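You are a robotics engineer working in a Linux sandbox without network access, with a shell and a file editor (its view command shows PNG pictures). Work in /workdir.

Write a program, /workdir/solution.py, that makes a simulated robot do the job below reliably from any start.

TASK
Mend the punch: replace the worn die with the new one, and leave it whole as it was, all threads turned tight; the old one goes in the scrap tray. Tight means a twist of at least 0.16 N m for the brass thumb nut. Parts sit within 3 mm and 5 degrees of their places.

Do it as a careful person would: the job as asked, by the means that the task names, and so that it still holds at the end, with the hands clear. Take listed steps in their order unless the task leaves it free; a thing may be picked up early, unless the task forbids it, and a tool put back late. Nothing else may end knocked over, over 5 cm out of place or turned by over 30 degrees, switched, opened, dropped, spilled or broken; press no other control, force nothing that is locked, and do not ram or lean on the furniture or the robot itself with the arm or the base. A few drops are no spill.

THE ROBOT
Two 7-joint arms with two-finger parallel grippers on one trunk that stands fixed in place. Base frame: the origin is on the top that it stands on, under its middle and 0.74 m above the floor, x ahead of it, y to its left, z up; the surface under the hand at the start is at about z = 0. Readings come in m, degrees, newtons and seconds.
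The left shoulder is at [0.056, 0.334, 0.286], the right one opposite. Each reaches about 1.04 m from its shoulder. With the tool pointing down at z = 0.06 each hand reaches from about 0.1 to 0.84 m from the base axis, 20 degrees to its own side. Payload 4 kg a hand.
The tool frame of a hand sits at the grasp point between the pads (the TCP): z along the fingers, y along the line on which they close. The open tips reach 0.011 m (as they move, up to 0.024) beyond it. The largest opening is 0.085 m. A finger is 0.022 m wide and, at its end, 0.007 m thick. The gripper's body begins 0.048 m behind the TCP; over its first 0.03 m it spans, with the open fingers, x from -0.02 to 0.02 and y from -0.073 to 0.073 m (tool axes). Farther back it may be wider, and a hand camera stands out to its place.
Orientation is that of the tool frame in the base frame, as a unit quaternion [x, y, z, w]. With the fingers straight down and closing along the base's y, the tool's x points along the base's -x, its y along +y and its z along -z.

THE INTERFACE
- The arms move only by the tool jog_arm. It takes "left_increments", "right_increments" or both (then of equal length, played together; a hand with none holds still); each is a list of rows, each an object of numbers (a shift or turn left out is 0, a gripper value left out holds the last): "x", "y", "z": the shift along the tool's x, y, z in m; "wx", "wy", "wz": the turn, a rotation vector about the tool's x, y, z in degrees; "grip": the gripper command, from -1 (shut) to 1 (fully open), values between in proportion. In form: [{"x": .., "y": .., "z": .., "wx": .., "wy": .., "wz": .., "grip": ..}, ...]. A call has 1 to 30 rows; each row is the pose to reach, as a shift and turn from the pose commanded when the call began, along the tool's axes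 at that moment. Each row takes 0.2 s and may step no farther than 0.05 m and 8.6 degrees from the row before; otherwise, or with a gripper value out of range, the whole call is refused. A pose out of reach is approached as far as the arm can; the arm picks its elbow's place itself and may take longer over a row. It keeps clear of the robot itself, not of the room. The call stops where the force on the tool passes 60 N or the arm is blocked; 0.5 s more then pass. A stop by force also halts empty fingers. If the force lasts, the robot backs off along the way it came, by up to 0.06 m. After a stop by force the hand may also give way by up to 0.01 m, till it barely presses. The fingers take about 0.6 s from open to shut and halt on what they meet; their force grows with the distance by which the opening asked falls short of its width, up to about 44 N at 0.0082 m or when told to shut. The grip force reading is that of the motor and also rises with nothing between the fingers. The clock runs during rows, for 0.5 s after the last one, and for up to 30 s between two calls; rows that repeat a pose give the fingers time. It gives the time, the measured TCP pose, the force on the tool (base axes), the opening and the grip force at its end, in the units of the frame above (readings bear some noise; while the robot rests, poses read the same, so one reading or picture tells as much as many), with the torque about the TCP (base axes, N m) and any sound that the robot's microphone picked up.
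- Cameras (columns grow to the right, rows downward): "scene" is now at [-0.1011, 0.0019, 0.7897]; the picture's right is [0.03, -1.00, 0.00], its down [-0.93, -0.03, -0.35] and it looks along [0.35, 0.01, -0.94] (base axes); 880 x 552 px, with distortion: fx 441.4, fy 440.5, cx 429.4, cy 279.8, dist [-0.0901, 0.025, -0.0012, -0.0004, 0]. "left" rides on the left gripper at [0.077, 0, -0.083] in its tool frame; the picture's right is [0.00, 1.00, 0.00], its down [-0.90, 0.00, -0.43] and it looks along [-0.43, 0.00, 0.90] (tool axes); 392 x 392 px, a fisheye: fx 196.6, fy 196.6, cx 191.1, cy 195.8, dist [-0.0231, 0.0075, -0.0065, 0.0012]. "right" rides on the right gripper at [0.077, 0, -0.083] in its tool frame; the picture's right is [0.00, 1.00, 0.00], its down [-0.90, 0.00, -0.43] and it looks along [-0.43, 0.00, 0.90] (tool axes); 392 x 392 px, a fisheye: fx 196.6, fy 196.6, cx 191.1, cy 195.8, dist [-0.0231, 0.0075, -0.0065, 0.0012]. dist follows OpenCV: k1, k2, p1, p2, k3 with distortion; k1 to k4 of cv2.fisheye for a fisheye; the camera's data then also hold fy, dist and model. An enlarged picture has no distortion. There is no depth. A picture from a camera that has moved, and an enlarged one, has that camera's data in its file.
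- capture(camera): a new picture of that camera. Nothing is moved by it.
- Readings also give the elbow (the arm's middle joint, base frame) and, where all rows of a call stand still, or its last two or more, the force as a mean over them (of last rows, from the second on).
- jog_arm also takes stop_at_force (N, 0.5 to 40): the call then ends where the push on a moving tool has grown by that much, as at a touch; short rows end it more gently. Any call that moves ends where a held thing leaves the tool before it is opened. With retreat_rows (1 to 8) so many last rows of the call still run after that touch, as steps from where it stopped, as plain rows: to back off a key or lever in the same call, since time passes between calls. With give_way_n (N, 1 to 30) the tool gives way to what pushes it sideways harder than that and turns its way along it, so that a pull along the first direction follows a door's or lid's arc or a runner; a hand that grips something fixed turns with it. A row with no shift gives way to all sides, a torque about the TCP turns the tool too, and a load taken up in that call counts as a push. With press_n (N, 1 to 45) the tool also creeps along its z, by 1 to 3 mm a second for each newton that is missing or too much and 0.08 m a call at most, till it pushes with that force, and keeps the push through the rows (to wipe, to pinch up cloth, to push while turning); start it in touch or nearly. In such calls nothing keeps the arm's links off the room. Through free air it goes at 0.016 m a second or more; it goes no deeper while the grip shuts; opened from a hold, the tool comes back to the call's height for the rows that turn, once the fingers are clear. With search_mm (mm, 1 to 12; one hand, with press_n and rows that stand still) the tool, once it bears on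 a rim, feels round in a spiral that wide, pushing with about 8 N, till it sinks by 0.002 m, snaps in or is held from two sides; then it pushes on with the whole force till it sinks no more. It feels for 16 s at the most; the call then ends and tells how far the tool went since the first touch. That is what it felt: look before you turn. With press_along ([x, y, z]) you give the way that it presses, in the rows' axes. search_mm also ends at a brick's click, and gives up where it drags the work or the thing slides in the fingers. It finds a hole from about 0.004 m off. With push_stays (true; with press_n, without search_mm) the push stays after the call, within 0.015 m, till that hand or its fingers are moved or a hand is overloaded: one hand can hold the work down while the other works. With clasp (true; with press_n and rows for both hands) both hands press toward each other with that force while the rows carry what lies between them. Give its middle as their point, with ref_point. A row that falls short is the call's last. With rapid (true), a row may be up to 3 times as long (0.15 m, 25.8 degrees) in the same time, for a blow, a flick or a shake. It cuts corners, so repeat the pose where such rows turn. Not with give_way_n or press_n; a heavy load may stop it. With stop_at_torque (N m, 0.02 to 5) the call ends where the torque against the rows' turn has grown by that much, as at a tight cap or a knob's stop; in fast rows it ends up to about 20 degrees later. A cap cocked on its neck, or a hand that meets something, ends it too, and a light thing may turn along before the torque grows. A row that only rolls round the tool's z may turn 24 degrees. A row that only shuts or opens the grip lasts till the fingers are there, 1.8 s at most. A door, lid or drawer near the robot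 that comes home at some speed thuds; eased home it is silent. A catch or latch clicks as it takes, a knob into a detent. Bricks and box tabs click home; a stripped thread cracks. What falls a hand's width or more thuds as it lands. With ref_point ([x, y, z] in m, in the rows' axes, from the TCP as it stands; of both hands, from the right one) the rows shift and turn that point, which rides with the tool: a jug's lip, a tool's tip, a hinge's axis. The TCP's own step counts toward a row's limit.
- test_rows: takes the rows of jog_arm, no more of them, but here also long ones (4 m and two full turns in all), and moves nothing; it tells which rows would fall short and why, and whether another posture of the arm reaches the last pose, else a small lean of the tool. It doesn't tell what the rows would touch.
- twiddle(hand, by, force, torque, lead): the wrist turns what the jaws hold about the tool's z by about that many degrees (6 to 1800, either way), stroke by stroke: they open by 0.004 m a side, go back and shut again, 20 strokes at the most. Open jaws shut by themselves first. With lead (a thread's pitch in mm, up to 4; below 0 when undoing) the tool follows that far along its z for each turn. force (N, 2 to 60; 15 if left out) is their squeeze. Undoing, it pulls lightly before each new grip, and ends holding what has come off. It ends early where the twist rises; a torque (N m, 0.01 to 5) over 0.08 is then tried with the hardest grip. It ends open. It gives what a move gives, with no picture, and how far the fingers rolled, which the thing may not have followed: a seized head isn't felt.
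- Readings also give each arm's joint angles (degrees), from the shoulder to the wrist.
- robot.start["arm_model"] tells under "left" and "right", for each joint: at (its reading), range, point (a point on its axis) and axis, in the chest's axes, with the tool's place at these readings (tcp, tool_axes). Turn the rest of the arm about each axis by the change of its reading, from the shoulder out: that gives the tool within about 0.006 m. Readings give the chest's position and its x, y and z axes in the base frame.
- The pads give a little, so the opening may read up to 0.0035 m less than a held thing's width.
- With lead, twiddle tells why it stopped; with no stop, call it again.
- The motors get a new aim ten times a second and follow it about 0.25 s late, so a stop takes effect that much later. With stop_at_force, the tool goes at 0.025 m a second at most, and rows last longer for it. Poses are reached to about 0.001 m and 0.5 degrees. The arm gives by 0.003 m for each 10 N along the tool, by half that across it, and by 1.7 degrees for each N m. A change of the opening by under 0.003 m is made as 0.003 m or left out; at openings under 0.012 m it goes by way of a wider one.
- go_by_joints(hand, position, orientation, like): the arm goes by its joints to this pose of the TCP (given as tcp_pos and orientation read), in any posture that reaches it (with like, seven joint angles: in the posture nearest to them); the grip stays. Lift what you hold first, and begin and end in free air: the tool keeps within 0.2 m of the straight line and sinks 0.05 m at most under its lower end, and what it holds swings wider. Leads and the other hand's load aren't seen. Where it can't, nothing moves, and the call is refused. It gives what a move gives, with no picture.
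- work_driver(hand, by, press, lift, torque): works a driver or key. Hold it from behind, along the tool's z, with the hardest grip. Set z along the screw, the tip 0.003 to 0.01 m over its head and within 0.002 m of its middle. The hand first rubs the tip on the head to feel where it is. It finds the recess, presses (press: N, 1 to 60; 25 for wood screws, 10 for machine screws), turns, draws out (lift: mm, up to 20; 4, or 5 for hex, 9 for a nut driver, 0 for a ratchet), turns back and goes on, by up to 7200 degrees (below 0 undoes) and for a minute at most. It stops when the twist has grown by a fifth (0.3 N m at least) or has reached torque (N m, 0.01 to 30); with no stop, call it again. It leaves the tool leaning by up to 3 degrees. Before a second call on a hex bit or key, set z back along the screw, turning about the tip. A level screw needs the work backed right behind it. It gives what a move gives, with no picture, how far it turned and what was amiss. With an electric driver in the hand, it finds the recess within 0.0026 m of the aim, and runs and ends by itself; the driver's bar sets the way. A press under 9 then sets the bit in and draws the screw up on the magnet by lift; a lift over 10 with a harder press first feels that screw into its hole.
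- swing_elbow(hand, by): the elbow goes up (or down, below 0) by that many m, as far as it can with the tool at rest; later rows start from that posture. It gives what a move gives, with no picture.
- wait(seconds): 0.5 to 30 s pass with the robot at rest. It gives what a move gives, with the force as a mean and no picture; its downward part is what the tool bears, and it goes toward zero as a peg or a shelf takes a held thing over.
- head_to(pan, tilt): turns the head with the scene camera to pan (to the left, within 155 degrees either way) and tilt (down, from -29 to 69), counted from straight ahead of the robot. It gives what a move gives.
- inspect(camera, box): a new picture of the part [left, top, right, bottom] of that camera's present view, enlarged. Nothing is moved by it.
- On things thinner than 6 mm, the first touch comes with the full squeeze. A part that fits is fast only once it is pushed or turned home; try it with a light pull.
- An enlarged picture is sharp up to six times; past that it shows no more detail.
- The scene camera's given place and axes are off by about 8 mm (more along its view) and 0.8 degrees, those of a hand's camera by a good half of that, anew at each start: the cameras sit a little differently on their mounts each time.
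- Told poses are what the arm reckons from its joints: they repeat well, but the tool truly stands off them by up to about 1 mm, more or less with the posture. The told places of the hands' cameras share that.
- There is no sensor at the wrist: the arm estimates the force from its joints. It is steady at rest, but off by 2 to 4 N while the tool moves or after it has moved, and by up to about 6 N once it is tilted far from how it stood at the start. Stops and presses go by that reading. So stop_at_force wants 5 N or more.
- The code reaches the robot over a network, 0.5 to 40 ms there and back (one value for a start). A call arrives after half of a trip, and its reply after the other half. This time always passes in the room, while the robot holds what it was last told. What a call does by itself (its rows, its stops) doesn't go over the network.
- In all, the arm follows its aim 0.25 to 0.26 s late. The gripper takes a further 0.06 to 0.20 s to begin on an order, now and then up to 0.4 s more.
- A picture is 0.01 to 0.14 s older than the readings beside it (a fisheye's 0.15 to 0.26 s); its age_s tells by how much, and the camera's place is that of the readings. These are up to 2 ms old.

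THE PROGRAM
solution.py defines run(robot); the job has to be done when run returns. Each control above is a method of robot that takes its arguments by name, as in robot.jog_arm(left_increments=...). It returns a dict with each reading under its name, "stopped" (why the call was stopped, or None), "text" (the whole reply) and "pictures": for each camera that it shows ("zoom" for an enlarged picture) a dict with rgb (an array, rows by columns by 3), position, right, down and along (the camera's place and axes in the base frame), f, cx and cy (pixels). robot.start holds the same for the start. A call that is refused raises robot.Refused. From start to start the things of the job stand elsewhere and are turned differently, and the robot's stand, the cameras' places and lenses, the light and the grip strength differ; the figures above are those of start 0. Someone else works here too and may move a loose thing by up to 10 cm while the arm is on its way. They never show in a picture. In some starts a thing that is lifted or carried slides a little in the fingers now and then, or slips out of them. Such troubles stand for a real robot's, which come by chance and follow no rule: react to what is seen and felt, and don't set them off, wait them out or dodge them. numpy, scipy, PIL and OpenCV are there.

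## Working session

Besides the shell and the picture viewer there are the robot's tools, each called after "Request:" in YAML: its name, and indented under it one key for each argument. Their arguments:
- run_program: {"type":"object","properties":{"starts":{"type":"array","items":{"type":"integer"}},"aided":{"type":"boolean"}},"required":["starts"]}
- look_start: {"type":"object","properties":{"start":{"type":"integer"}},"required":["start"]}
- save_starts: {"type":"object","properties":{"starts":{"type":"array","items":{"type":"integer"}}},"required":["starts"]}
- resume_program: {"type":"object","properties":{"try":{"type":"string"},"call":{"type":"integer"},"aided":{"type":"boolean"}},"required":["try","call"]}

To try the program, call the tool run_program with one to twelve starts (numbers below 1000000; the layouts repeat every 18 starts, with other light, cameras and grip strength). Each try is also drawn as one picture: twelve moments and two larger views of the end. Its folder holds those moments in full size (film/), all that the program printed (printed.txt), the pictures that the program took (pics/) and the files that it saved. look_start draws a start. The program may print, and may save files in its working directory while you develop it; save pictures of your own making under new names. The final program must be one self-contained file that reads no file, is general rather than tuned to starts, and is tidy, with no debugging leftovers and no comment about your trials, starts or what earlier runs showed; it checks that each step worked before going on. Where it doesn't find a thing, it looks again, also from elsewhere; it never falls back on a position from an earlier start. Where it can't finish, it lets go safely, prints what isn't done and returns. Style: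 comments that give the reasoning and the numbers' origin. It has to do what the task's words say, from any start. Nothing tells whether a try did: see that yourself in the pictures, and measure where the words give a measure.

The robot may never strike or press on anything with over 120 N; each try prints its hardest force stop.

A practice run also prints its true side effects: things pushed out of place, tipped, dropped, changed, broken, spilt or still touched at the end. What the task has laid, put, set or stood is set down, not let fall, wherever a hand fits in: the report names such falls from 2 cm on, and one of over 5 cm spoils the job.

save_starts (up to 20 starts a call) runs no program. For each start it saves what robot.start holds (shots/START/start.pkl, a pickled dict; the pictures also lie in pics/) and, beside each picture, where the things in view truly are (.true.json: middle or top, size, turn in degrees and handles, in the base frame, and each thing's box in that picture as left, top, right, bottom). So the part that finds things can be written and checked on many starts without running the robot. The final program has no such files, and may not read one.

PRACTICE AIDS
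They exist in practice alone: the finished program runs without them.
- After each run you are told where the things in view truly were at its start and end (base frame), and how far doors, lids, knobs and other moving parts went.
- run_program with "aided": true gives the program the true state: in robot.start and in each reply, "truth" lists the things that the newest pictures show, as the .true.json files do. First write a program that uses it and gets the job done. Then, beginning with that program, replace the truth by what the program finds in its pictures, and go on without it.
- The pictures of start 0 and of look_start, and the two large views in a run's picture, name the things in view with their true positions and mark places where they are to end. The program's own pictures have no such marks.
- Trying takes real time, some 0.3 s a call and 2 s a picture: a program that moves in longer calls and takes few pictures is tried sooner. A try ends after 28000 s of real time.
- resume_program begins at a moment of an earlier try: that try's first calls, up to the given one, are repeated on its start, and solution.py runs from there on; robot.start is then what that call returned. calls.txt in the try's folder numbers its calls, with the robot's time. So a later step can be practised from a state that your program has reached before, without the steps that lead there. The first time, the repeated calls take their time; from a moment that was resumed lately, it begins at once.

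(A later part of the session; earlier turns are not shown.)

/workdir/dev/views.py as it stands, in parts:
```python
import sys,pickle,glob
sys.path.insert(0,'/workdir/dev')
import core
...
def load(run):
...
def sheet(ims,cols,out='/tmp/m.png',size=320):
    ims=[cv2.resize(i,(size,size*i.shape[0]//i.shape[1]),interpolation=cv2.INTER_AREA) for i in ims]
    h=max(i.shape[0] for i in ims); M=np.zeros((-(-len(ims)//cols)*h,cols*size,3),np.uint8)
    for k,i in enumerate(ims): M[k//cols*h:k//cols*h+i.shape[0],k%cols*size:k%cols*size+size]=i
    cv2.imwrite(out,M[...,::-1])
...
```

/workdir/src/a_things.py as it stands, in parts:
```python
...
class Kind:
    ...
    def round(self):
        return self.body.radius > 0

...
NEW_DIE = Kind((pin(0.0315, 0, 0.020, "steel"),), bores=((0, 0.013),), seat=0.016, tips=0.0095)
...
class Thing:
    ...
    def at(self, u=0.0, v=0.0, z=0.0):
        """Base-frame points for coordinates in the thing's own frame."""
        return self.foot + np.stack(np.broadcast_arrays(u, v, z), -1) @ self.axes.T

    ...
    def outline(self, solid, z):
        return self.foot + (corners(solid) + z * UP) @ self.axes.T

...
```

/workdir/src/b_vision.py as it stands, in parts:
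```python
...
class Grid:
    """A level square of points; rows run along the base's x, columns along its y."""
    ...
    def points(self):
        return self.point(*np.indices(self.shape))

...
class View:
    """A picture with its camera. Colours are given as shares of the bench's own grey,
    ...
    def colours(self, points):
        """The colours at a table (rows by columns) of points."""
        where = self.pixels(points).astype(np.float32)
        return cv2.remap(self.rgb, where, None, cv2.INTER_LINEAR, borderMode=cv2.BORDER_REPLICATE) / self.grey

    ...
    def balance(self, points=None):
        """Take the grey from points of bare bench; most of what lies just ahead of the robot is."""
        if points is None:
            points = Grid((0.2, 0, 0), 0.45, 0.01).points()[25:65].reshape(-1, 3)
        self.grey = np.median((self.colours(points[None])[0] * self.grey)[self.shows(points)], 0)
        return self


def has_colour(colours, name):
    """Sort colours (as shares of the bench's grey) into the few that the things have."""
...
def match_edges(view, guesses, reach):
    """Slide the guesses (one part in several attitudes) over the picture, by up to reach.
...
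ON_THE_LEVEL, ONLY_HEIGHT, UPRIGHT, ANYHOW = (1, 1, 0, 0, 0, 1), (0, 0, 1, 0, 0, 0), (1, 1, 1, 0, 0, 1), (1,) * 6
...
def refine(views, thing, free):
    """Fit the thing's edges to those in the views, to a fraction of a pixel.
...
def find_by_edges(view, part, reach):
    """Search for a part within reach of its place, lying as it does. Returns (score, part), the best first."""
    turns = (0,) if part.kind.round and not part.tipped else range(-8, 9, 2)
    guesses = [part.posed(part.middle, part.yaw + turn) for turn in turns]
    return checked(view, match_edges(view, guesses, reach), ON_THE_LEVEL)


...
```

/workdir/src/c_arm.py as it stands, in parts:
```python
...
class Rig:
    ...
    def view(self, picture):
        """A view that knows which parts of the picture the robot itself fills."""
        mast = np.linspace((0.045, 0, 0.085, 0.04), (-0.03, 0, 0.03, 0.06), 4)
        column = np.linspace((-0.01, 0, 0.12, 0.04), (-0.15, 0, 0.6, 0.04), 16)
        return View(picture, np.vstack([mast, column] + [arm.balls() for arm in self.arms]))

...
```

Request:
run_program:
  starts: [100,101,102,103,104,105,106,107,108,109,110,111]
  aided: false

```text
start 100: the program ran to its end; ended at 852 s after 402 calls; force stops 0; side effects: none; picture: runs/023_start100/film.png
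truly, at the start (base frame, m): new die middle [0.126, -0.069, 0.01], turned 58.0 degrees; yellow stripper plate middle [0.139, 0.119, 0.042], turned -77.0 degrees; red urethane spring middle [0.126, 0.175, 0.063], turned -77.0 degrees; red urethane spring middle [0.153, 0.063, 0.063], turned -77.0 degrees; punch holder plate middle [0.139, 0.119, 0.082], turned -77.0 degrees; brass thumb nut middle [0.126, 0.175, 0.104], turned -77.0 degrees; brass thumb nut middle [0.153, 0.063, 0.104], turned -77.0 degrees; scrap tray top [0.265, -0.149, 0.005], turned -77.0 degrees; leaflet middle [0.395, 0.109, 0.133], turned -77.0 degrees; red scrap tray middle [0.265, -0.149, 0.016], turned -77.0 degrees
truly, at the end (base frame, m): new die middle [0.14, 0.119, 0.026], turned 116.0 degrees; yellow stripper plate middle [0.14, 0.119, 0.042], turned -77.0 degrees; red urethane spring middle [0.126, 0.175, 0.063], turned -79.0 degrees; red urethane spring middle [0.153, 0.063, 0.063], turned -78.0 degrees; punch holder plate middle [0.14, 0.119, 0.082], turned -77.0 degrees; brass thumb nut middle [0.126, 0.175, 0.104], turned -70.0 degrees; brass thumb nut middle [0.153, 0.063, 0.104], turned -71.0 degrees; worn die middle [0.264, -0.147, 0.015], turned -89.0 degrees; scrap tray top [0.265, -0.149, 0.005], turned -77.0 degrees; safety goggles middle [0.351, 0.703, 0.037], turned -92.0 degrees

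start 101: the program ran to its end; ended at 822 s after 395 calls; force stops 0; side effects: none; picture: runs/023_start101/film.png
truly, at the start (base frame, m): new die middle [0.054, 0.091, 0.01], turned 138.0 degrees; yellow stripper plate middle [0.199, 0.124, 0.042], turned -95.0 degrees; red urethane spring middle [0.203, 0.182, 0.063], turned -95.0 degrees; punch holder plate middle [0.199, 0.124, 0.082], turned -95.0 degrees; brass thumb nut middle [0.203, 0.182, 0.104], turned -95.0 degrees; brass thumb nut middle [0.194, 0.066, 0.104], turned -95.0 degrees; scrap tray top [0.236, -0.17, 0.005], turned -95.0 degrees; leaflet middle [0.442, 0.011, 0.133], turned -97.0 degrees; red scrap tray middle [0.236, -0.17, 0.016], turned -95.0 degrees
truly, at the end (base frame, m): new die middle [0.199, 0.124, 0.026], turned 103.0 degrees; yellow stripper plate middle [0.199, 0.124, 0.042], turned -95.0 degrees; red urethane spring middle [0.204, 0.182, 0.063], turned -99.0 degrees; punch holder plate middle [0.199, 0.124, 0.082], turned -95.0 degrees; brass thumb nut middle [0.203, 0.182, 0.104], turned -94.0 degrees; brass thumb nut middle [0.194, 0.066, 0.104], turned -94.0 degrees; worn die middle [0.235, -0.171, 0.015], turned -146.0 degrees; scrap tray top [0.236, -0.17, 0.005], turned -95.0 degrees

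start 102: the program ran to its end; ended at 1066 s after 517 calls; force stops 0; side effects: none; picture: runs/023_start102/film.png
truly, at the start (base frame, m): new die middle [0.274, 0.162, 0.01], turned 100.0 degrees; yellow stripper plate middle [0.176, 0.085, 0.042], turned -103.0 degrees; red urethane spring middle [0.19, 0.141, 0.063], turned -103.0 degrees; red urethane spring middle [0.163, 0.029, 0.063], turned -103.0 degrees; punch holder plate middle [0.176, 0.085, 0.082], turned -103.0 degrees; brass thumb nut middle [0.19, 0.141, 0.104], turned -103.0 degrees; brass thumb nut middle [0.163, 0.029, 0.104], turned -103.0 degrees; scrap tray top [0.167, -0.211, 0.005], turned -103.0 degrees; leaflet middle [0.497, 0.091, 0.133], turned -99.0 degrees
truly, at the end (base frame, m): new die middle [0.176, 0.085, 0.026], turned 161.0 degrees; yellow stripper plate middle [0.176, 0.085, 0.042], turned -103.0 degrees; red urethane spring middle [0.19, 0.141, 0.063], turned -102.0 degrees; red urethane spring middle [0.163, 0.028, 0.063], turned -27.0 degrees; punch holder plate middle [0.176, 0.085, 0.082], turned -103.0 degrees; brass thumb nut middle [0.19, 0.141, 0.104], turned -101.0 degrees; brass thumb nut middle [0.163, 0.029, 0.104], turned -102.0 degrees; worn die middle [0.169, -0.21, 0.015], turned -147.0 degrees; scrap tray top [0.167, -0.211, 0.005], turned -103.0 degrees; ear defenders middle [0.362, -0.515, 0.041], turned -93.0 degrees
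the stripper plate is not in the fingers; trying again
the stripper plate is not in the fingers; trying again

start 103: the program ran to its end; ended at 882 s after 428 calls; force stops 0; side effects: none; picture: runs/023_start103/film.png
truly, at the start (base frame, m): new die middle [0.081, -0.195, 0.01], turned 0.0 degrees; yellow stripper plate middle [0.148, 0.118, 0.042], turned -90.0 degrees; red urethane spring middle [0.148, 0.176, 0.063], turned -90.0 degrees; red urethane spring middle [0.148, 0.06, 0.063], turned -90.0 degrees; punch holder plate middle [0.148, 0.118, 0.082], turned -90.0 degrees; brass thumb nut middle [0.148, 0.176, 0.104], turned -90.0 degrees; brass thumb nut middle [0.148, 0.06, 0.104], turned -90.0 degrees; scrap tray top [0.189, -0.052, 0.005], turned -137.0 degrees; leaflet middle [0.434, 0.159, 0.133], turned -92.0 degrees; red scrap tray middle [0.189, -0.052, 0.016], turned -137.0 degrees
truly, at the end (base frame, m): new die middle [0.148, 0.118, 0.026], turned 29.0 degrees; yellow stripper plate middle [0.148, 0.118, 0.042], turned -90.0 degrees; red urethane spring middle [0.148, 0.176, 0.063], turned -88.0 degrees; red urethane spring middle [0.148, 0.06, 0.063], turned -89.0 degrees; punch holder plate middle [0.148, 0.118, 0.082], turned -90.0 degrees; brass thumb nut middle [0.148, 0.176, 0.104], turned 86.0 degrees; brass thumb nut middle [0.148, 0.06, 0.104], turned 86.0 degrees; worn die middle [0.19, -0.054, 0.015], turned -34.0 degrees; scrap tray top [0.189, -0.052, 0.005], turned -137.0 degrees

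start 104: the program ran to its end; ended at 871 s after 426 calls; force stops 0; side effects: none; picture: runs/023_start104/film.png
truly, at the start (base frame, m): new die middle [0.166, -0.002, 0.01], turned -94.0 degrees; yellow stripper plate middle [0.134, 0.142, 0.042], turned -82.0 degrees; red urethane spring middle [0.127, 0.2, 0.063], turned -82.0 degrees; punch holder plate middle [0.134, 0.142, 0.082], turned -82.0 degrees; brass thumb nut middle [0.127, 0.2, 0.104], turned -82.0 degrees; brass thumb nut middle [0.142, 0.085, 0.104], turned -82.0 degrees; scrap tray top [0.233, -0.137, 0.005], turned -82.0 degrees; leaflet middle [0.407, 0.124, 0.133], turned -95.0 degrees; red scrap tray middle [0.233, -0.137, 0.016], turned -82.0 degrees; safety goggles middle [0.401, 0.703, 0.037], turned -97.0 degrees
truly, at the end (base frame, m): new die middle [0.134, 0.142, 0.026], turned 35.0 degrees; yellow stripper plate middle [0.134, 0.143, 0.042], turned -82.0 degrees; red urethane spring middle [0.127, 0.199, 0.063], turned -105.0 degrees; punch holder plate middle [0.134, 0.142, 0.082], turned -82.0 degrees; brass thumb nut middle [0.127, 0.2, 0.104], turned 41.0 degrees; brass thumb nut middle [0.142, 0.085, 0.104], turned 85.0 degrees; worn die middle [0.231, -0.142, 0.015], turned -151.0 degrees; scrap tray top [0.233, -0.137, 0.005], turned -82.0 degrees; safety goggles middle [0.401, 0.703, 0.037], turned -97.0 degrees

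start 105: the program ran to its end; ended at 1102 s after 725 calls; force stops 0; side effects: none; picture: runs/023_start105/film.png
truly, at the start (base frame, m): new die middle [0.254, -0.423, 0.01], turned -47.0 degrees; yellow stripper plate middle [0.199, -0.26, 0.042], turned -78.0 degrees; red urethane spring middle [0.187, -0.204, 0.063], turned -78.0 degrees; red urethane spring middle [0.211, -0.317, 0.063], turned -78.0 degrees; punch holder plate middle [0.199, -0.26, 0.082], turned -78.0 degrees; brass thumb nut middle [0.187, -0.204, 0.104], turned -78.0 degrees; brass thumb nut middle [0.211, -0.317, 0.104], turned -78.0 degrees; scrap tray top [0.166, -0.559, 0.005], turned 17.0 degrees; leaflet middle [0.421, -0.234, 0.133], turned -88.0 degrees
truly, at the end (base frame, m): new die middle [0.254, -0.423, 0.01], turned -47.0 degrees; yellow stripper plate middle [0.074, -0.144, 0.005], turned -90.0 degrees; red urethane spring middle [0.289, 0.162, 0.016], turned -93.0 degrees; red urethane spring middle [0.236, -0.109, 0.016], turned -109.0 degrees; punch holder plate middle [0.222, 0.019, 0.049], turned -77.0 degrees; brass thumb nut middle [0.326, 0.09, 0.009], turned 67.0 degrees; brass thumb nut middle [0.147, -0.09, 0.009], turned 40.0 degrees; worn die middle [0.165, -0.563, 0.015], turned -107.0 degrees; scrap tray top [0.166, -0.559, 0.005], turned 17.0 degrees; red scrap tray middle [0.166, -0.559, 0.016], turned 17.0 degrees
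the worn die is not in the fingers; trying again
the new die is not where it was; trying again
the new die is not where it was; trying again
the new die is not where it was; trying again
the new die is not where it was; trying again
the new die is not where it was; trying again
the new die is not where it was; trying again
the new die is not where it was; trying again
the new die is not where it was; trying again
the new die is not where it was; trying again
the new die is not where it was; trying again
the new die is not where it was; trying again
the new die is not where it was; trying again
the new die is not where it was; trying again
the new die is not where it was; trying again
the new die is not where it was; trying again
the new die is not where it was; trying again
the new die is not where it was; trying again
the new die is not where it was; trying again
the new die is not where it was; trying again
the new die is not where it was; trying again
Stopped: the new die could not be moved.
Not done: new die to the punch; stripper plate to the punch; left spring to the punch; right spring to the punch; holder plate to the punch; left nut to the punch; right nut to the punch

start 106: the program ran to its end; ended at 858 s after 402 calls; force stops 0; side effects: none; picture: runs/023_start106/film.png
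truly, at the start (base frame, m): new die middle [0.234, 0.022, 0.01], turned -123.0 degrees; yellow stripper plate middle [0.18, 0.158, 0.042], turned -89.0 degrees; red urethane spring middle [0.179, 0.216, 0.063], turned -89.0 degrees; red urethane spring middle [0.182, 0.1, 0.063], turned -89.0 degrees; punch holder plate middle [0.18, 0.158, 0.082], turned -89.0 degrees; brass thumb nut middle [0.179, 0.216, 0.104], turned -89.0 degrees; brass thumb nut middle [0.182, 0.1, 0.104], turned -89.0 degrees; scrap tray top [0.248, -0.13, 0.005], turned -89.0 degrees; red scrap tray middle [0.248, -0.13, 0.016], turned -89.0 degrees; leaflet middle [0.443, 0.266, 0.133], turned -77.0 degrees; safety goggles middle [0.507, 0.687, 0.037], turned -104.0 degrees
truly, at the end (base frame, m): new die middle [0.18, 0.159, 0.026], turned -2.0 degrees; yellow stripper plate middle [0.181, 0.159, 0.042], turned -89.0 degrees; red urethane spring middle [0.178, 0.217, 0.063], turned -86.0 degrees; punch holder plate middle [0.181, 0.159, 0.082], turned -88.0 degrees; brass thumb nut middle [0.179, 0.216, 0.104], turned 69.0 degrees; brass thumb nut middle [0.182, 0.1, 0.104], turned 84.0 degrees; worn die middle [0.251, -0.135, 0.015], turned -134.0 degrees; scrap tray top [0.248, -0.13, 0.005], turned -89.0 degrees

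start 107: the program ran to its end; ended at 852 s after 401 calls; force stops 0; side effects: none; picture: runs/023_start107/film.png
truly, at the start (base frame, m): new die middle [0.124, -0.031, 0.01], turned -89.0 degrees; yellow stripper plate middle [0.21, -0.157, 0.042], turned -75.0 degrees; red urethane spring middle [0.195, -0.1, 0.063], turned -75.0 degrees; red urethane spring middle [0.224, -0.213, 0.063], turned -75.0 degrees; punch holder plate middle [0.21, -0.157, 0.082], turned -75.0 degrees; brass thumb nut middle [0.195, -0.1, 0.104], turned -75.0 degrees; brass thumb nut middle [0.224, -0.213, 0.104], turned -75.0 degrees; scrap tray top [0.271, -0.379, 0.005], turned 102.0 degrees; leaflet middle [0.412, 0.008, 0.133], turned -70.0 degrees; ear defenders middle [0.655, -0.599, 0.041], turned -65.0 degrees; red scrap tray middle [0.271, -0.379, 0.016], turned 102.0 degrees
truly, at the end (base frame, m): yellow stripper plate middle [0.21, -0.157, 0.042], turned -75.0 degrees; red urethane spring middle [0.195, -0.1, 0.063], turned -75.0 degrees; red urethane spring middle [0.224, -0.213, 0.063], turned -76.0 degrees; punch holder plate middle [0.209, -0.157, 0.082], turned -75.0 degrees; brass thumb nut middle [0.195, -0.1, 0.104], turned 96.0 degrees; brass thumb nut middle [0.224, -0.213, 0.104], turned 95.0 degrees; worn die middle [0.27, -0.382, 0.015], turned -48.0 degrees; scrap tray top [0.271, -0.379, 0.005], turned 102.0 degrees

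start 108: the program ran to its end; ended at 881 s after 417 calls; force stops 0; side effects: none; picture: runs/023_start108/film.png
truly, at the start (base frame, m): new die middle [0.045, -0.131, 0.01], turned -87.0 degrees; yellow stripper plate middle [0.143, 0.107, 0.042], turned -88.0 degrees; red urethane spring middle [0.145, 0.049, 0.063], turned -88.0 degrees; punch holder plate middle [0.143, 0.107, 0.082], turned -88.0 degrees; brass thumb nut middle [0.141, 0.165, 0.104], turned -88.0 degrees; brass thumb nut middle [0.145, 0.049, 0.104], turned -88.0 degrees; scrap tray top [0.214, -0.18, 0.005], turned -88.0 degrees; leaflet middle [0.397, 0.177, 0.133], turned -94.0 degrees; red scrap tray middle [0.214, -0.18, 0.016], turned -88.0 degrees
truly, at the end (base frame, m): new die middle [0.143, 0.107, 0.026], turned -70.0 degrees; yellow stripper plate middle [0.143, 0.107, 0.042], turned -88.0 degrees; punch holder plate middle [0.143, 0.108, 0.082], turned -88.0 degrees; brass thumb nut middle [0.141, 0.165, 0.104], turned 102.0 degrees; brass thumb nut middle [0.145, 0.049, 0.104], turned 88.0 degrees; worn die middle [0.217, -0.185, 0.015], turned -147.0 degrees; scrap tray top [0.214, -0.18, 0.005], turned -88.0 degrees; safety goggles middle [0.462, 0.64, 0.037], turned -103.0 degrees

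start 109: the program ran to its end; ended at 935 s after 450 calls; force stops 0; side effects: none; picture: runs/023_start109/film.png
truly, at the start (base frame, m): new die middle [0.025, -0.155, 0.01], turned -45.0 degrees; yellow stripper plate middle [0.156, -0.022, 0.042], turned -91.0 degrees; red urethane spring middle [0.158, 0.036, 0.063], turned -91.0 degrees; red urethane spring middle [0.155, -0.08, 0.063], turned -91.0 degrees; punch holder plate middle [0.156, -0.022, 0.082], turned -91.0 degrees; brass thumb nut middle [0.158, 0.036, 0.104], turned -91.0 degrees; brass thumb nut middle [0.155, -0.08, 0.104], turned -91.0 degrees; scrap tray top [0.21, -0.313, 0.005], turned -91.0 degrees; leaflet middle [0.459, 0.035, 0.133], turned -98.0 degrees; ear defenders middle [0.465, -0.569, 0.041], turned -81.0 degrees; red scrap tray middle [0.21, -0.313, 0.016], turned -91.0 degrees
truly, at the end (base frame, m): yellow stripper plate middle [0.156, -0.022, 0.042], turned -91.0 degrees; red urethane spring middle [0.157, 0.036, 0.063], turned -92.0 degrees; red urethane spring middle [0.155, -0.08, 0.063], turned -92.0 degrees; punch holder plate middle [0.156, -0.022, 0.082], turned -91.0 degrees; brass thumb nut middle [0.158, 0.036, 0.104], turned 86.0 degrees; brass thumb nut middle [0.155, -0.08, 0.104], turned 84.0 degrees; worn die middle [0.223, -0.318, 0.015], turned -46.0 degrees; scrap tray top [0.21, -0.313, 0.005], turned -91.0 degrees; ear defenders middle [0.465, -0.569, 0.041], turned -81.0 degrees
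the fingers did not close on the stripper plate alone; trying again

start 110: the program ran to its end; ended at 935 s after 452 calls; force stops 0; side effects: none; picture: runs/023_start110/film.png
truly, at the start (base frame, m): new die middle [0.107, -0.059, 0.01], turned -128.0 degrees; yellow stripper plate middle [0.161, 0.082, 0.042], turned -95.0 degrees; red urethane spring middle [0.166, 0.14, 0.063], turned -95.0 degrees; red urethane spring middle [0.156, 0.024, 0.063], turned -95.0 degrees; punch holder plate middle [0.161, 0.082, 0.082], turned -95.0 degrees; brass thumb nut middle [0.166, 0.14, 0.104], turned -95.0 degrees; brass thumb nut middle [0.156, 0.024, 0.104], turned -95.0 degrees; scrap tray top [0.195, -0.212, 0.005], turned -95.0 degrees; leaflet middle [0.403, 0.001, 0.133], turned -93.0 degrees; red scrap tray middle [0.195, -0.212, 0.016], turned -95.0 degrees; ear defenders middle [0.432, -0.484, 0.041], turned -85.0 degrees
truly, at the end (base frame, m): new die middle [0.161, 0.082, 0.026], turned -74.0 degrees; yellow stripper plate middle [0.161, 0.082, 0.042], turned -95.0 degrees; punch holder plate middle [0.161, 0.082, 0.082], turned -95.0 degrees; brass thumb nut middle [0.166, 0.14, 0.104], turned -92.0 degrees; brass thumb nut middle [0.156, 0.024, 0.104], turned -94.0 degrees; worn die middle [0.188, -0.214, 0.015], turned -121.0 degrees; scrap tray top [0.195, -0.212, 0.005], turned -95.0 degrees
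the stripper plate is not in the fingers; trying again

start 111: the program ran to its end; ended at 845 s after 413 calls; force stops 0; side effects: none; picture: runs/023_start111/film.png
truly, at the start (base frame, m): new die middle [0.004, -0.149, 0.01], turned -6.0 degrees; yellow stripper plate middle [0.172, -0.016, 0.042], turned -100.0 degrees; red urethane spring middle [0.182, 0.041, 0.063], turned -100.0 degrees; red urethane spring middle [0.162, -0.073, 0.063], turned -100.0 degrees; punch holder plate middle [0.172, -0.016, 0.082], turned -100.0 degrees; brass thumb nut middle [0.182, 0.041, 0.104], turned -100.0 degrees; brass thumb nut middle [0.162, -0.073, 0.104], turned -100.0 degrees; worn die middle [0.172, -0.016, 0.026], turned -100.0 degrees; scrap tray top [0.18, -0.312, 0.005], turned -100.0 degrees; leaflet middle [0.42, -0.169, 0.133], turned -110.0 degrees; ear defenders middle [0.391, -0.604, 0.041], turned -90.0 degrees
truly, at the end (base frame, m): yellow stripper plate middle [0.172, -0.016, 0.042], turned -100.0 degrees; red urethane spring middle [0.183, 0.041, 0.063], turned -95.0 degrees; red urethane spring middle [0.162, -0.074, 0.063], turned -96.0 degrees; punch holder plate middle [0.172, -0.016, 0.082], turned -100.0 degrees; brass thumb nut middle [0.182, 0.041, 0.104], turned -95.0 degrees; brass thumb nut middle [0.162, -0.073, 0.104], turned -97.0 degrees; worn die middle [0.173, -0.286, 0.015], turned -114.0 degrees; scrap tray top [0.18, -0.312, 0.005], turned -100.0 degrees; ear defenders middle [0.391, -0.604, 0.041], turned -90.0 degrees
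```

```bash
cd /workdir && cp solution.py /tmp/solution_023.py && ls runs/023_start105/ && ls runs/023_start105/pics | grep png | tr '\n' ' '; cat runs/023_start105/pics/$(ls runs/023_start105/pics | grep zoom.json | tail -1)
```

```text
calls.txt
film
film.png
pics
printed.txt
solution.py
000_left.png 000_right.png 000_scene.png 012_scene.png 020_left.png 024_zoom.png 030_zoom.png 035_zoom.png 041_zoom.png 046_zoom.png 051_left.png 054_zoom.png 058_zoom.png 063_zoom.png 068_left.png 073_left.png 077_left.png 082_left.png 087_left.png 092_zoom.png 142_zoom.png 147_zoom.png 192_zoom.png 198_zoom.png 209_zoom.png 214_zoom.png 225_zoom.png 230_zoom.png 241_zoom.png 246_zoom.png 257_zoom.png 262_zoom.png 276_left.png 278_zoom.png 282_zoom.png 286_zoom.png 295_right.png 299_zoom.png 303_zoom.png 308_zoom.png 313_zoom.png 317_zoom.png 322_zoom.png 333_right.png 339_zoom.png 348_zoom.png 355_left.png 357_zoom.png 361_zoom.png 365_zoom.png 371_zoom.png 378_left.png 380_zoom.png 384_zoom.png 388_zoom.png 393_zoom.png 401_left.png 403_zoom.png 407_zoom.png 411_zoom.png 416_zoom.png 423_left.png 425_zoom.png 430_zoom.png 434_zoom.png 439_zoom.png 446_left.png 448_zoom.png 452_zoom.png 456_zoom.png 462_zoom.png 469_left.png 471_zoom.png 475_zoom.png 479_zoom.png 484_zoom.png 491_left.png 494_zoom.png 498_zoom.png 502_zoom.png 507_zoom.png 514_left.png 516_zoom.png 520_zoom.png 524_zoom.png 530_zoom.png 537_left.png 539_zoom.png 543_zoom.png 547_zoom.png 552_zoom.png 559_left.png 561_zoom.png 566_zoom.png 570_zoom.png 575_zoom.png 582_left.png 584_zoom.png 588_zoom.png 592_zoom.png 597_zoom.png 605_left.png 607_zoom.png 611_zoom.png 615_zoom.png 620_zoom.png 627_left.png 629_zoom.png 633_zoom.png 637_zoom.png 642_zoom.png 650_left.png 652_zoom.png 656_zoom.png 660_zoom.png 665_zoom.png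 672_left.png 674_zoom.png 678_zoom.png 682_zoom.png 688_zoom.png 695_left.png 697_zoom.png 701_zoom.png 705_zoom.png 710_zoom.png 717_left.png 719_zoom.png 723_zoom.png 727_zoom.png 733_zoom.png 740_left.png 742_zoom.png 746_zoom.png 750_zoom.png 755_zoom.png 762_left.png 764_zoom.png 768_zoom.png 772_zoom.png 777_zoom.png {"position": [0.2549, -0.466, 0.1877], "right": [-1.0, -0.0011, 0.0017], "down": [-0.0009, 0.9894, 0.1455], "along": [-0.0018, 0.1455, -0.9893], "f": 852.7, "cx": 191.8, "cy": 124.6, "age_s": 0.241}
```

```bash
cd /workdir && export OMP_NUM_THREADS=1 && cat > dev/pp.py <<'E'
import sys,glob,cv2,numpy as np
sys.path.insert(0,'/workdir/dev')
from views import sheet
run=sys.argv[1]; ims=[]
for n in sys.argv[2:]:
    p=glob.glob(f'/workdir/runs/{run}/pics/{int(n):03d}_*.png')[0]; im=cv2.imread(p)[...,::-1].copy()
    cv2.putText(im,p.split('/')[-1],(4,im.shape[1]//18),0,im.shape[1]/600,(255,0,255),max(1,im.shape[1]//400)); ims.append(im)
sheet(ims,4)
E
python3 dev/pp.py 023_start105 51 54 58 63 348 355 357 361 365 371 393 416
```

```text
(no output)
```

View /tmp/m.png

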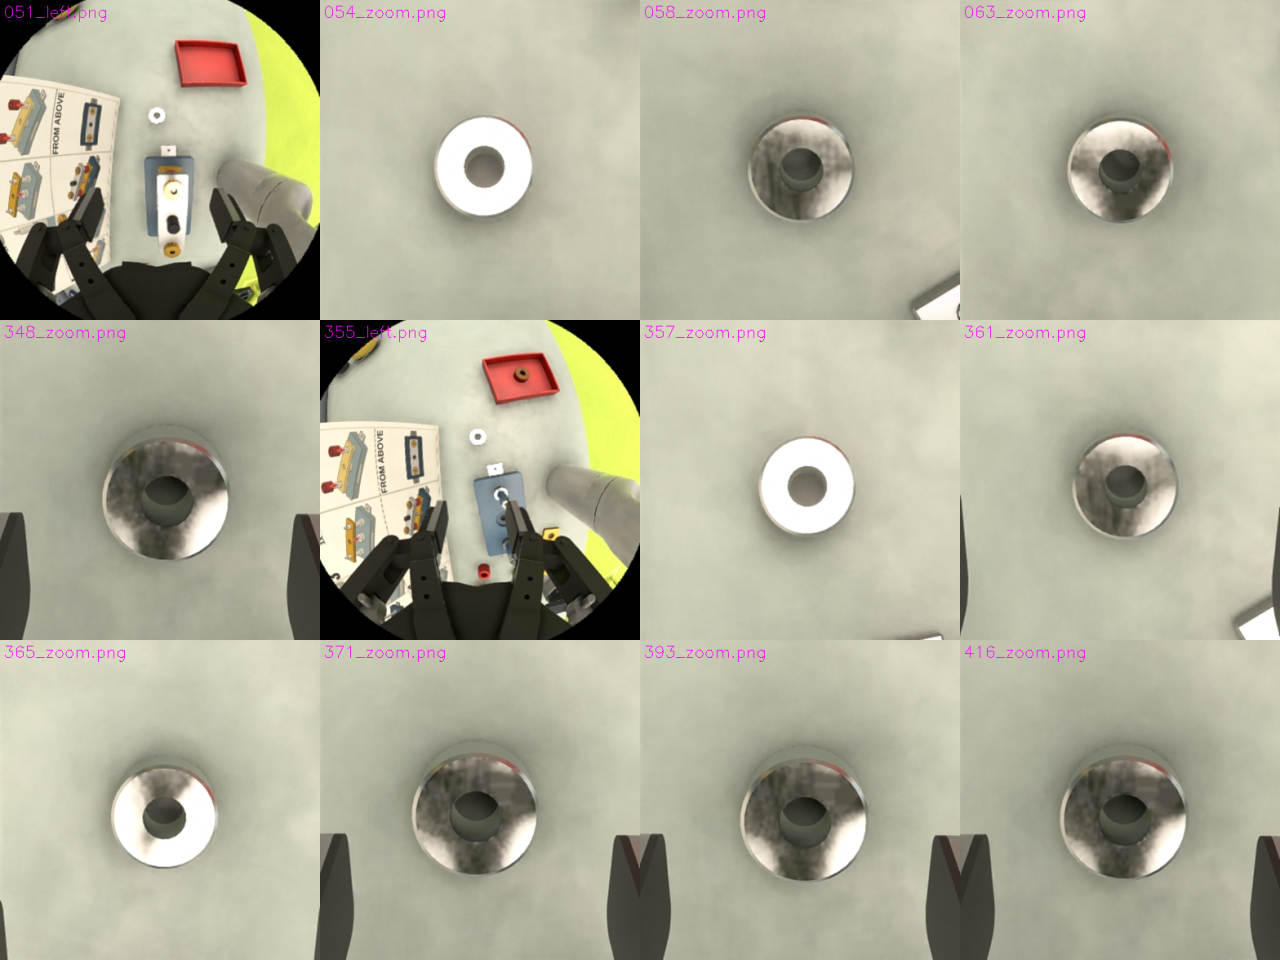

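```bash
cd /workdir && export OMP_NUM_THREADS=1 && cat > /tmp/c1.py <<'E'
import sys,json
sys.path.insert(0,'/workdir/dev')
from views import *
def pic(n):
    p=glob.glob(f'/workdir/runs/023_start105/pics/{n:03d}_*.png')[0]; d=json.load(open(p[:-3]+'json')); d['rgb']=cv2.imread(p)[...,::-1]; return d
grey=View(pic(20),()).balance(Grid((.24,-.4,0),.05,.01).points().reshape(-1,3)).grey; print(grey)
old=core.has_its_colour
for n in (348,371,393,58):
    v=View(pic(n),()); v.grey=grey; t=Thing('d',NEW_DIE,np.array([.254,-.423,0]))
    core.has_its_colour=old; a=find_by_edges(v,t,.025)
    core.has_its_colour=lambda *a:True; b=find_by_edges(v,t,.025); s=b[0][1]
    P=.8*s.outline(s.kind.body,.02)+.2*s.top; c=v.colours(P[None])[0]
    print(n,[round(x[0],2) for x in a[:2]],[round(x[0],2) for x in b[:2]],'light',np.sort(c.mean(1)).round(2),'ratio',np.sort(c.min(1)/c.max(1)).round(2)[:4])
E
python3 /tmp/c1.py
cat > /tmp/c2.py <<'E'
import sys,collections
sys.path.insert(0,'/workdir/dev')
from views import *
R=collections.defaultdict(list)
def share(view,thing):
    body=thing.kind.body; z=body.high
    return has_colour(view.colours((0.8*thing.outline(body,z)+0.2*thing.at(z=z))[None]),body.colour).mean()
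runs=sorted(glob.glob('/workdir/runs/02[02]_*/views.pkl')+glob.glob('/workdir/runs/019_*/views.pkl'))[int(sys.argv[1])::2]
for p in runs:
    for r in load(p.split('/')[-2]):
        if r['f']=='find_by_edges' and r['args'] and r['args'][0]==0.025:
            t=r['thing']; v=r['view']
            m=match_edges(v,[t],.006)
            if m and m[0][0]>.45:
                met,s=refine([v],m[0][1],ON_THE_LEVEL)
                if met>.6: R[r['kind']].append((round(share(v,s),2),r['run'][:3]+r['run'][9:],r['n']))
for k,v in R.items(): print(k,len(v),[(float(a),b,c) for a,b,c in sorted(v)[:5]])
E
(python3 /tmp/c2.py 0 > /tmp/o0 & python3 /tmp/c2.py 1 > /tmp/o1; wait); cat /tmp/o0 /tmp/o1
```

```text
[235.3098 234.8575 211.3271]
348 [np.float64(0.25), np.float64(0.23)] [np.float64(0.66), np.float64(0.43)] light [0.23 0.26 0.31 0.32 0.32 0.33 0.33 0.37 0.39 0.42 0.45 0.5  0.62 0.85 0.99 1.06 1.12 1.12] ratio [0.87 0.88 0.88 0.9 ]
371 [np.float64(0.36), np.float64(0.33)] [np.float64(0.6), np.float64(0.47)] light [0.23 0.28 0.32 0.34 0.34 0.38 0.42 0.43 0.44 0.46 0.47 0.64 0.68 0.68 0.78 0.91 1.11 1.11] ratio [0.83 0.88 0.91 0.91]
393 [np.float64(0.22), np.float64(0.22)] [np.float64(0.6), np.float64(0.43)] light [0.27 0.29 0.34 0.34 0.35 0.35 0.37 0.41 0.41 0.41 0.41 0.49 0.82 0.96 1.03 1.06 1.12 1.12] ratio [0.88 0.88 0.9  0.9 ]
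58 [np.float64(0.6), np.float64(0.31)] [np.float64(0.6), np.float64(0.31)] light [0.34 0.36 0.41 0.41 0.46 0.48 0.49 0.54 0.56 0.62 0.67 0.77 0.85 0.86 0.89 0.95 0.96 0.98] ratio [0.91 0.91 0.93 0.93]
NUT 112 [(1.0, '01936', 47), (1.0, '01936', 102), (1.0, '01936', 112), (1.0, '01936', 116), (1.0, '01936', 660)]
HOLDER 49 [(1.0, '01936', 304), (1.0, '01936', 314), (1.0, '01936', 603), (1.0, '01936', 616), (1.0, '01940', 121)]
SPRING 124 [(0.72, '01936', 359), (0.72, '01936', 582), (0.72, '01936', 599), (0.72, '01940', 236), (0.72, '01940', 355)]
STRIPPER 69 [(1.0, '01936', 373), (1.0, '01936', 400), (1.0, '01936', 410), (1.0, '01936', 538), (1.0, '01936', 548)]
WORN_DIE 32 [(0.94, '01936', 414), (0.94, '01940', 264), (0.94, '01942', 350), (0.94, '01952', 315), (0.94, '02054', 326)]
NEW_DIE 46 [(0.78, '02275', 364), (0.94, '02054', 383), (1.0, '01936', 507), (1.0, '01936', 517), (1.0, '01936', 521)]
NUT 151 [(0.89, '02059', 93), (0.89, '02059', 103), (0.94, '02059', 504), (1.0, '01937', 44), (1.0, '01937', 101)]
HOLDER 60 [(1.0, '01937', 157), (1.0, '01937', 167), (1.0, '01939', 149), (1.0, '01941', 176), (1.0, '01941', 186)]
SPRING 134 [(0.72, '01937', 171), (0.72, '01939', 204), (0.72, '01939', 218), (0.72, '01941', 190), (0.72, '01941', 204)]
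STRIPPER 99 [(1.0, '01937', 236), (1.0, '01937', 246), (1.0, '01937', 350), (1.0, '01937', 363), (1.0, '01939', 232)]
WORN_DIE 39 [(0.83, '02274', 353), (0.94, '01937', 250), (0.94, '01941', 232), (0.94, '01946', 397), (0.94, '02055', 312)]
NEW_DIE 41 [(0.61, '02274', 394), (0.83, '02285', 223), (1.0, '01937', 319), (1.0, '01937', 329), (1.0, '01937', 333)]
```

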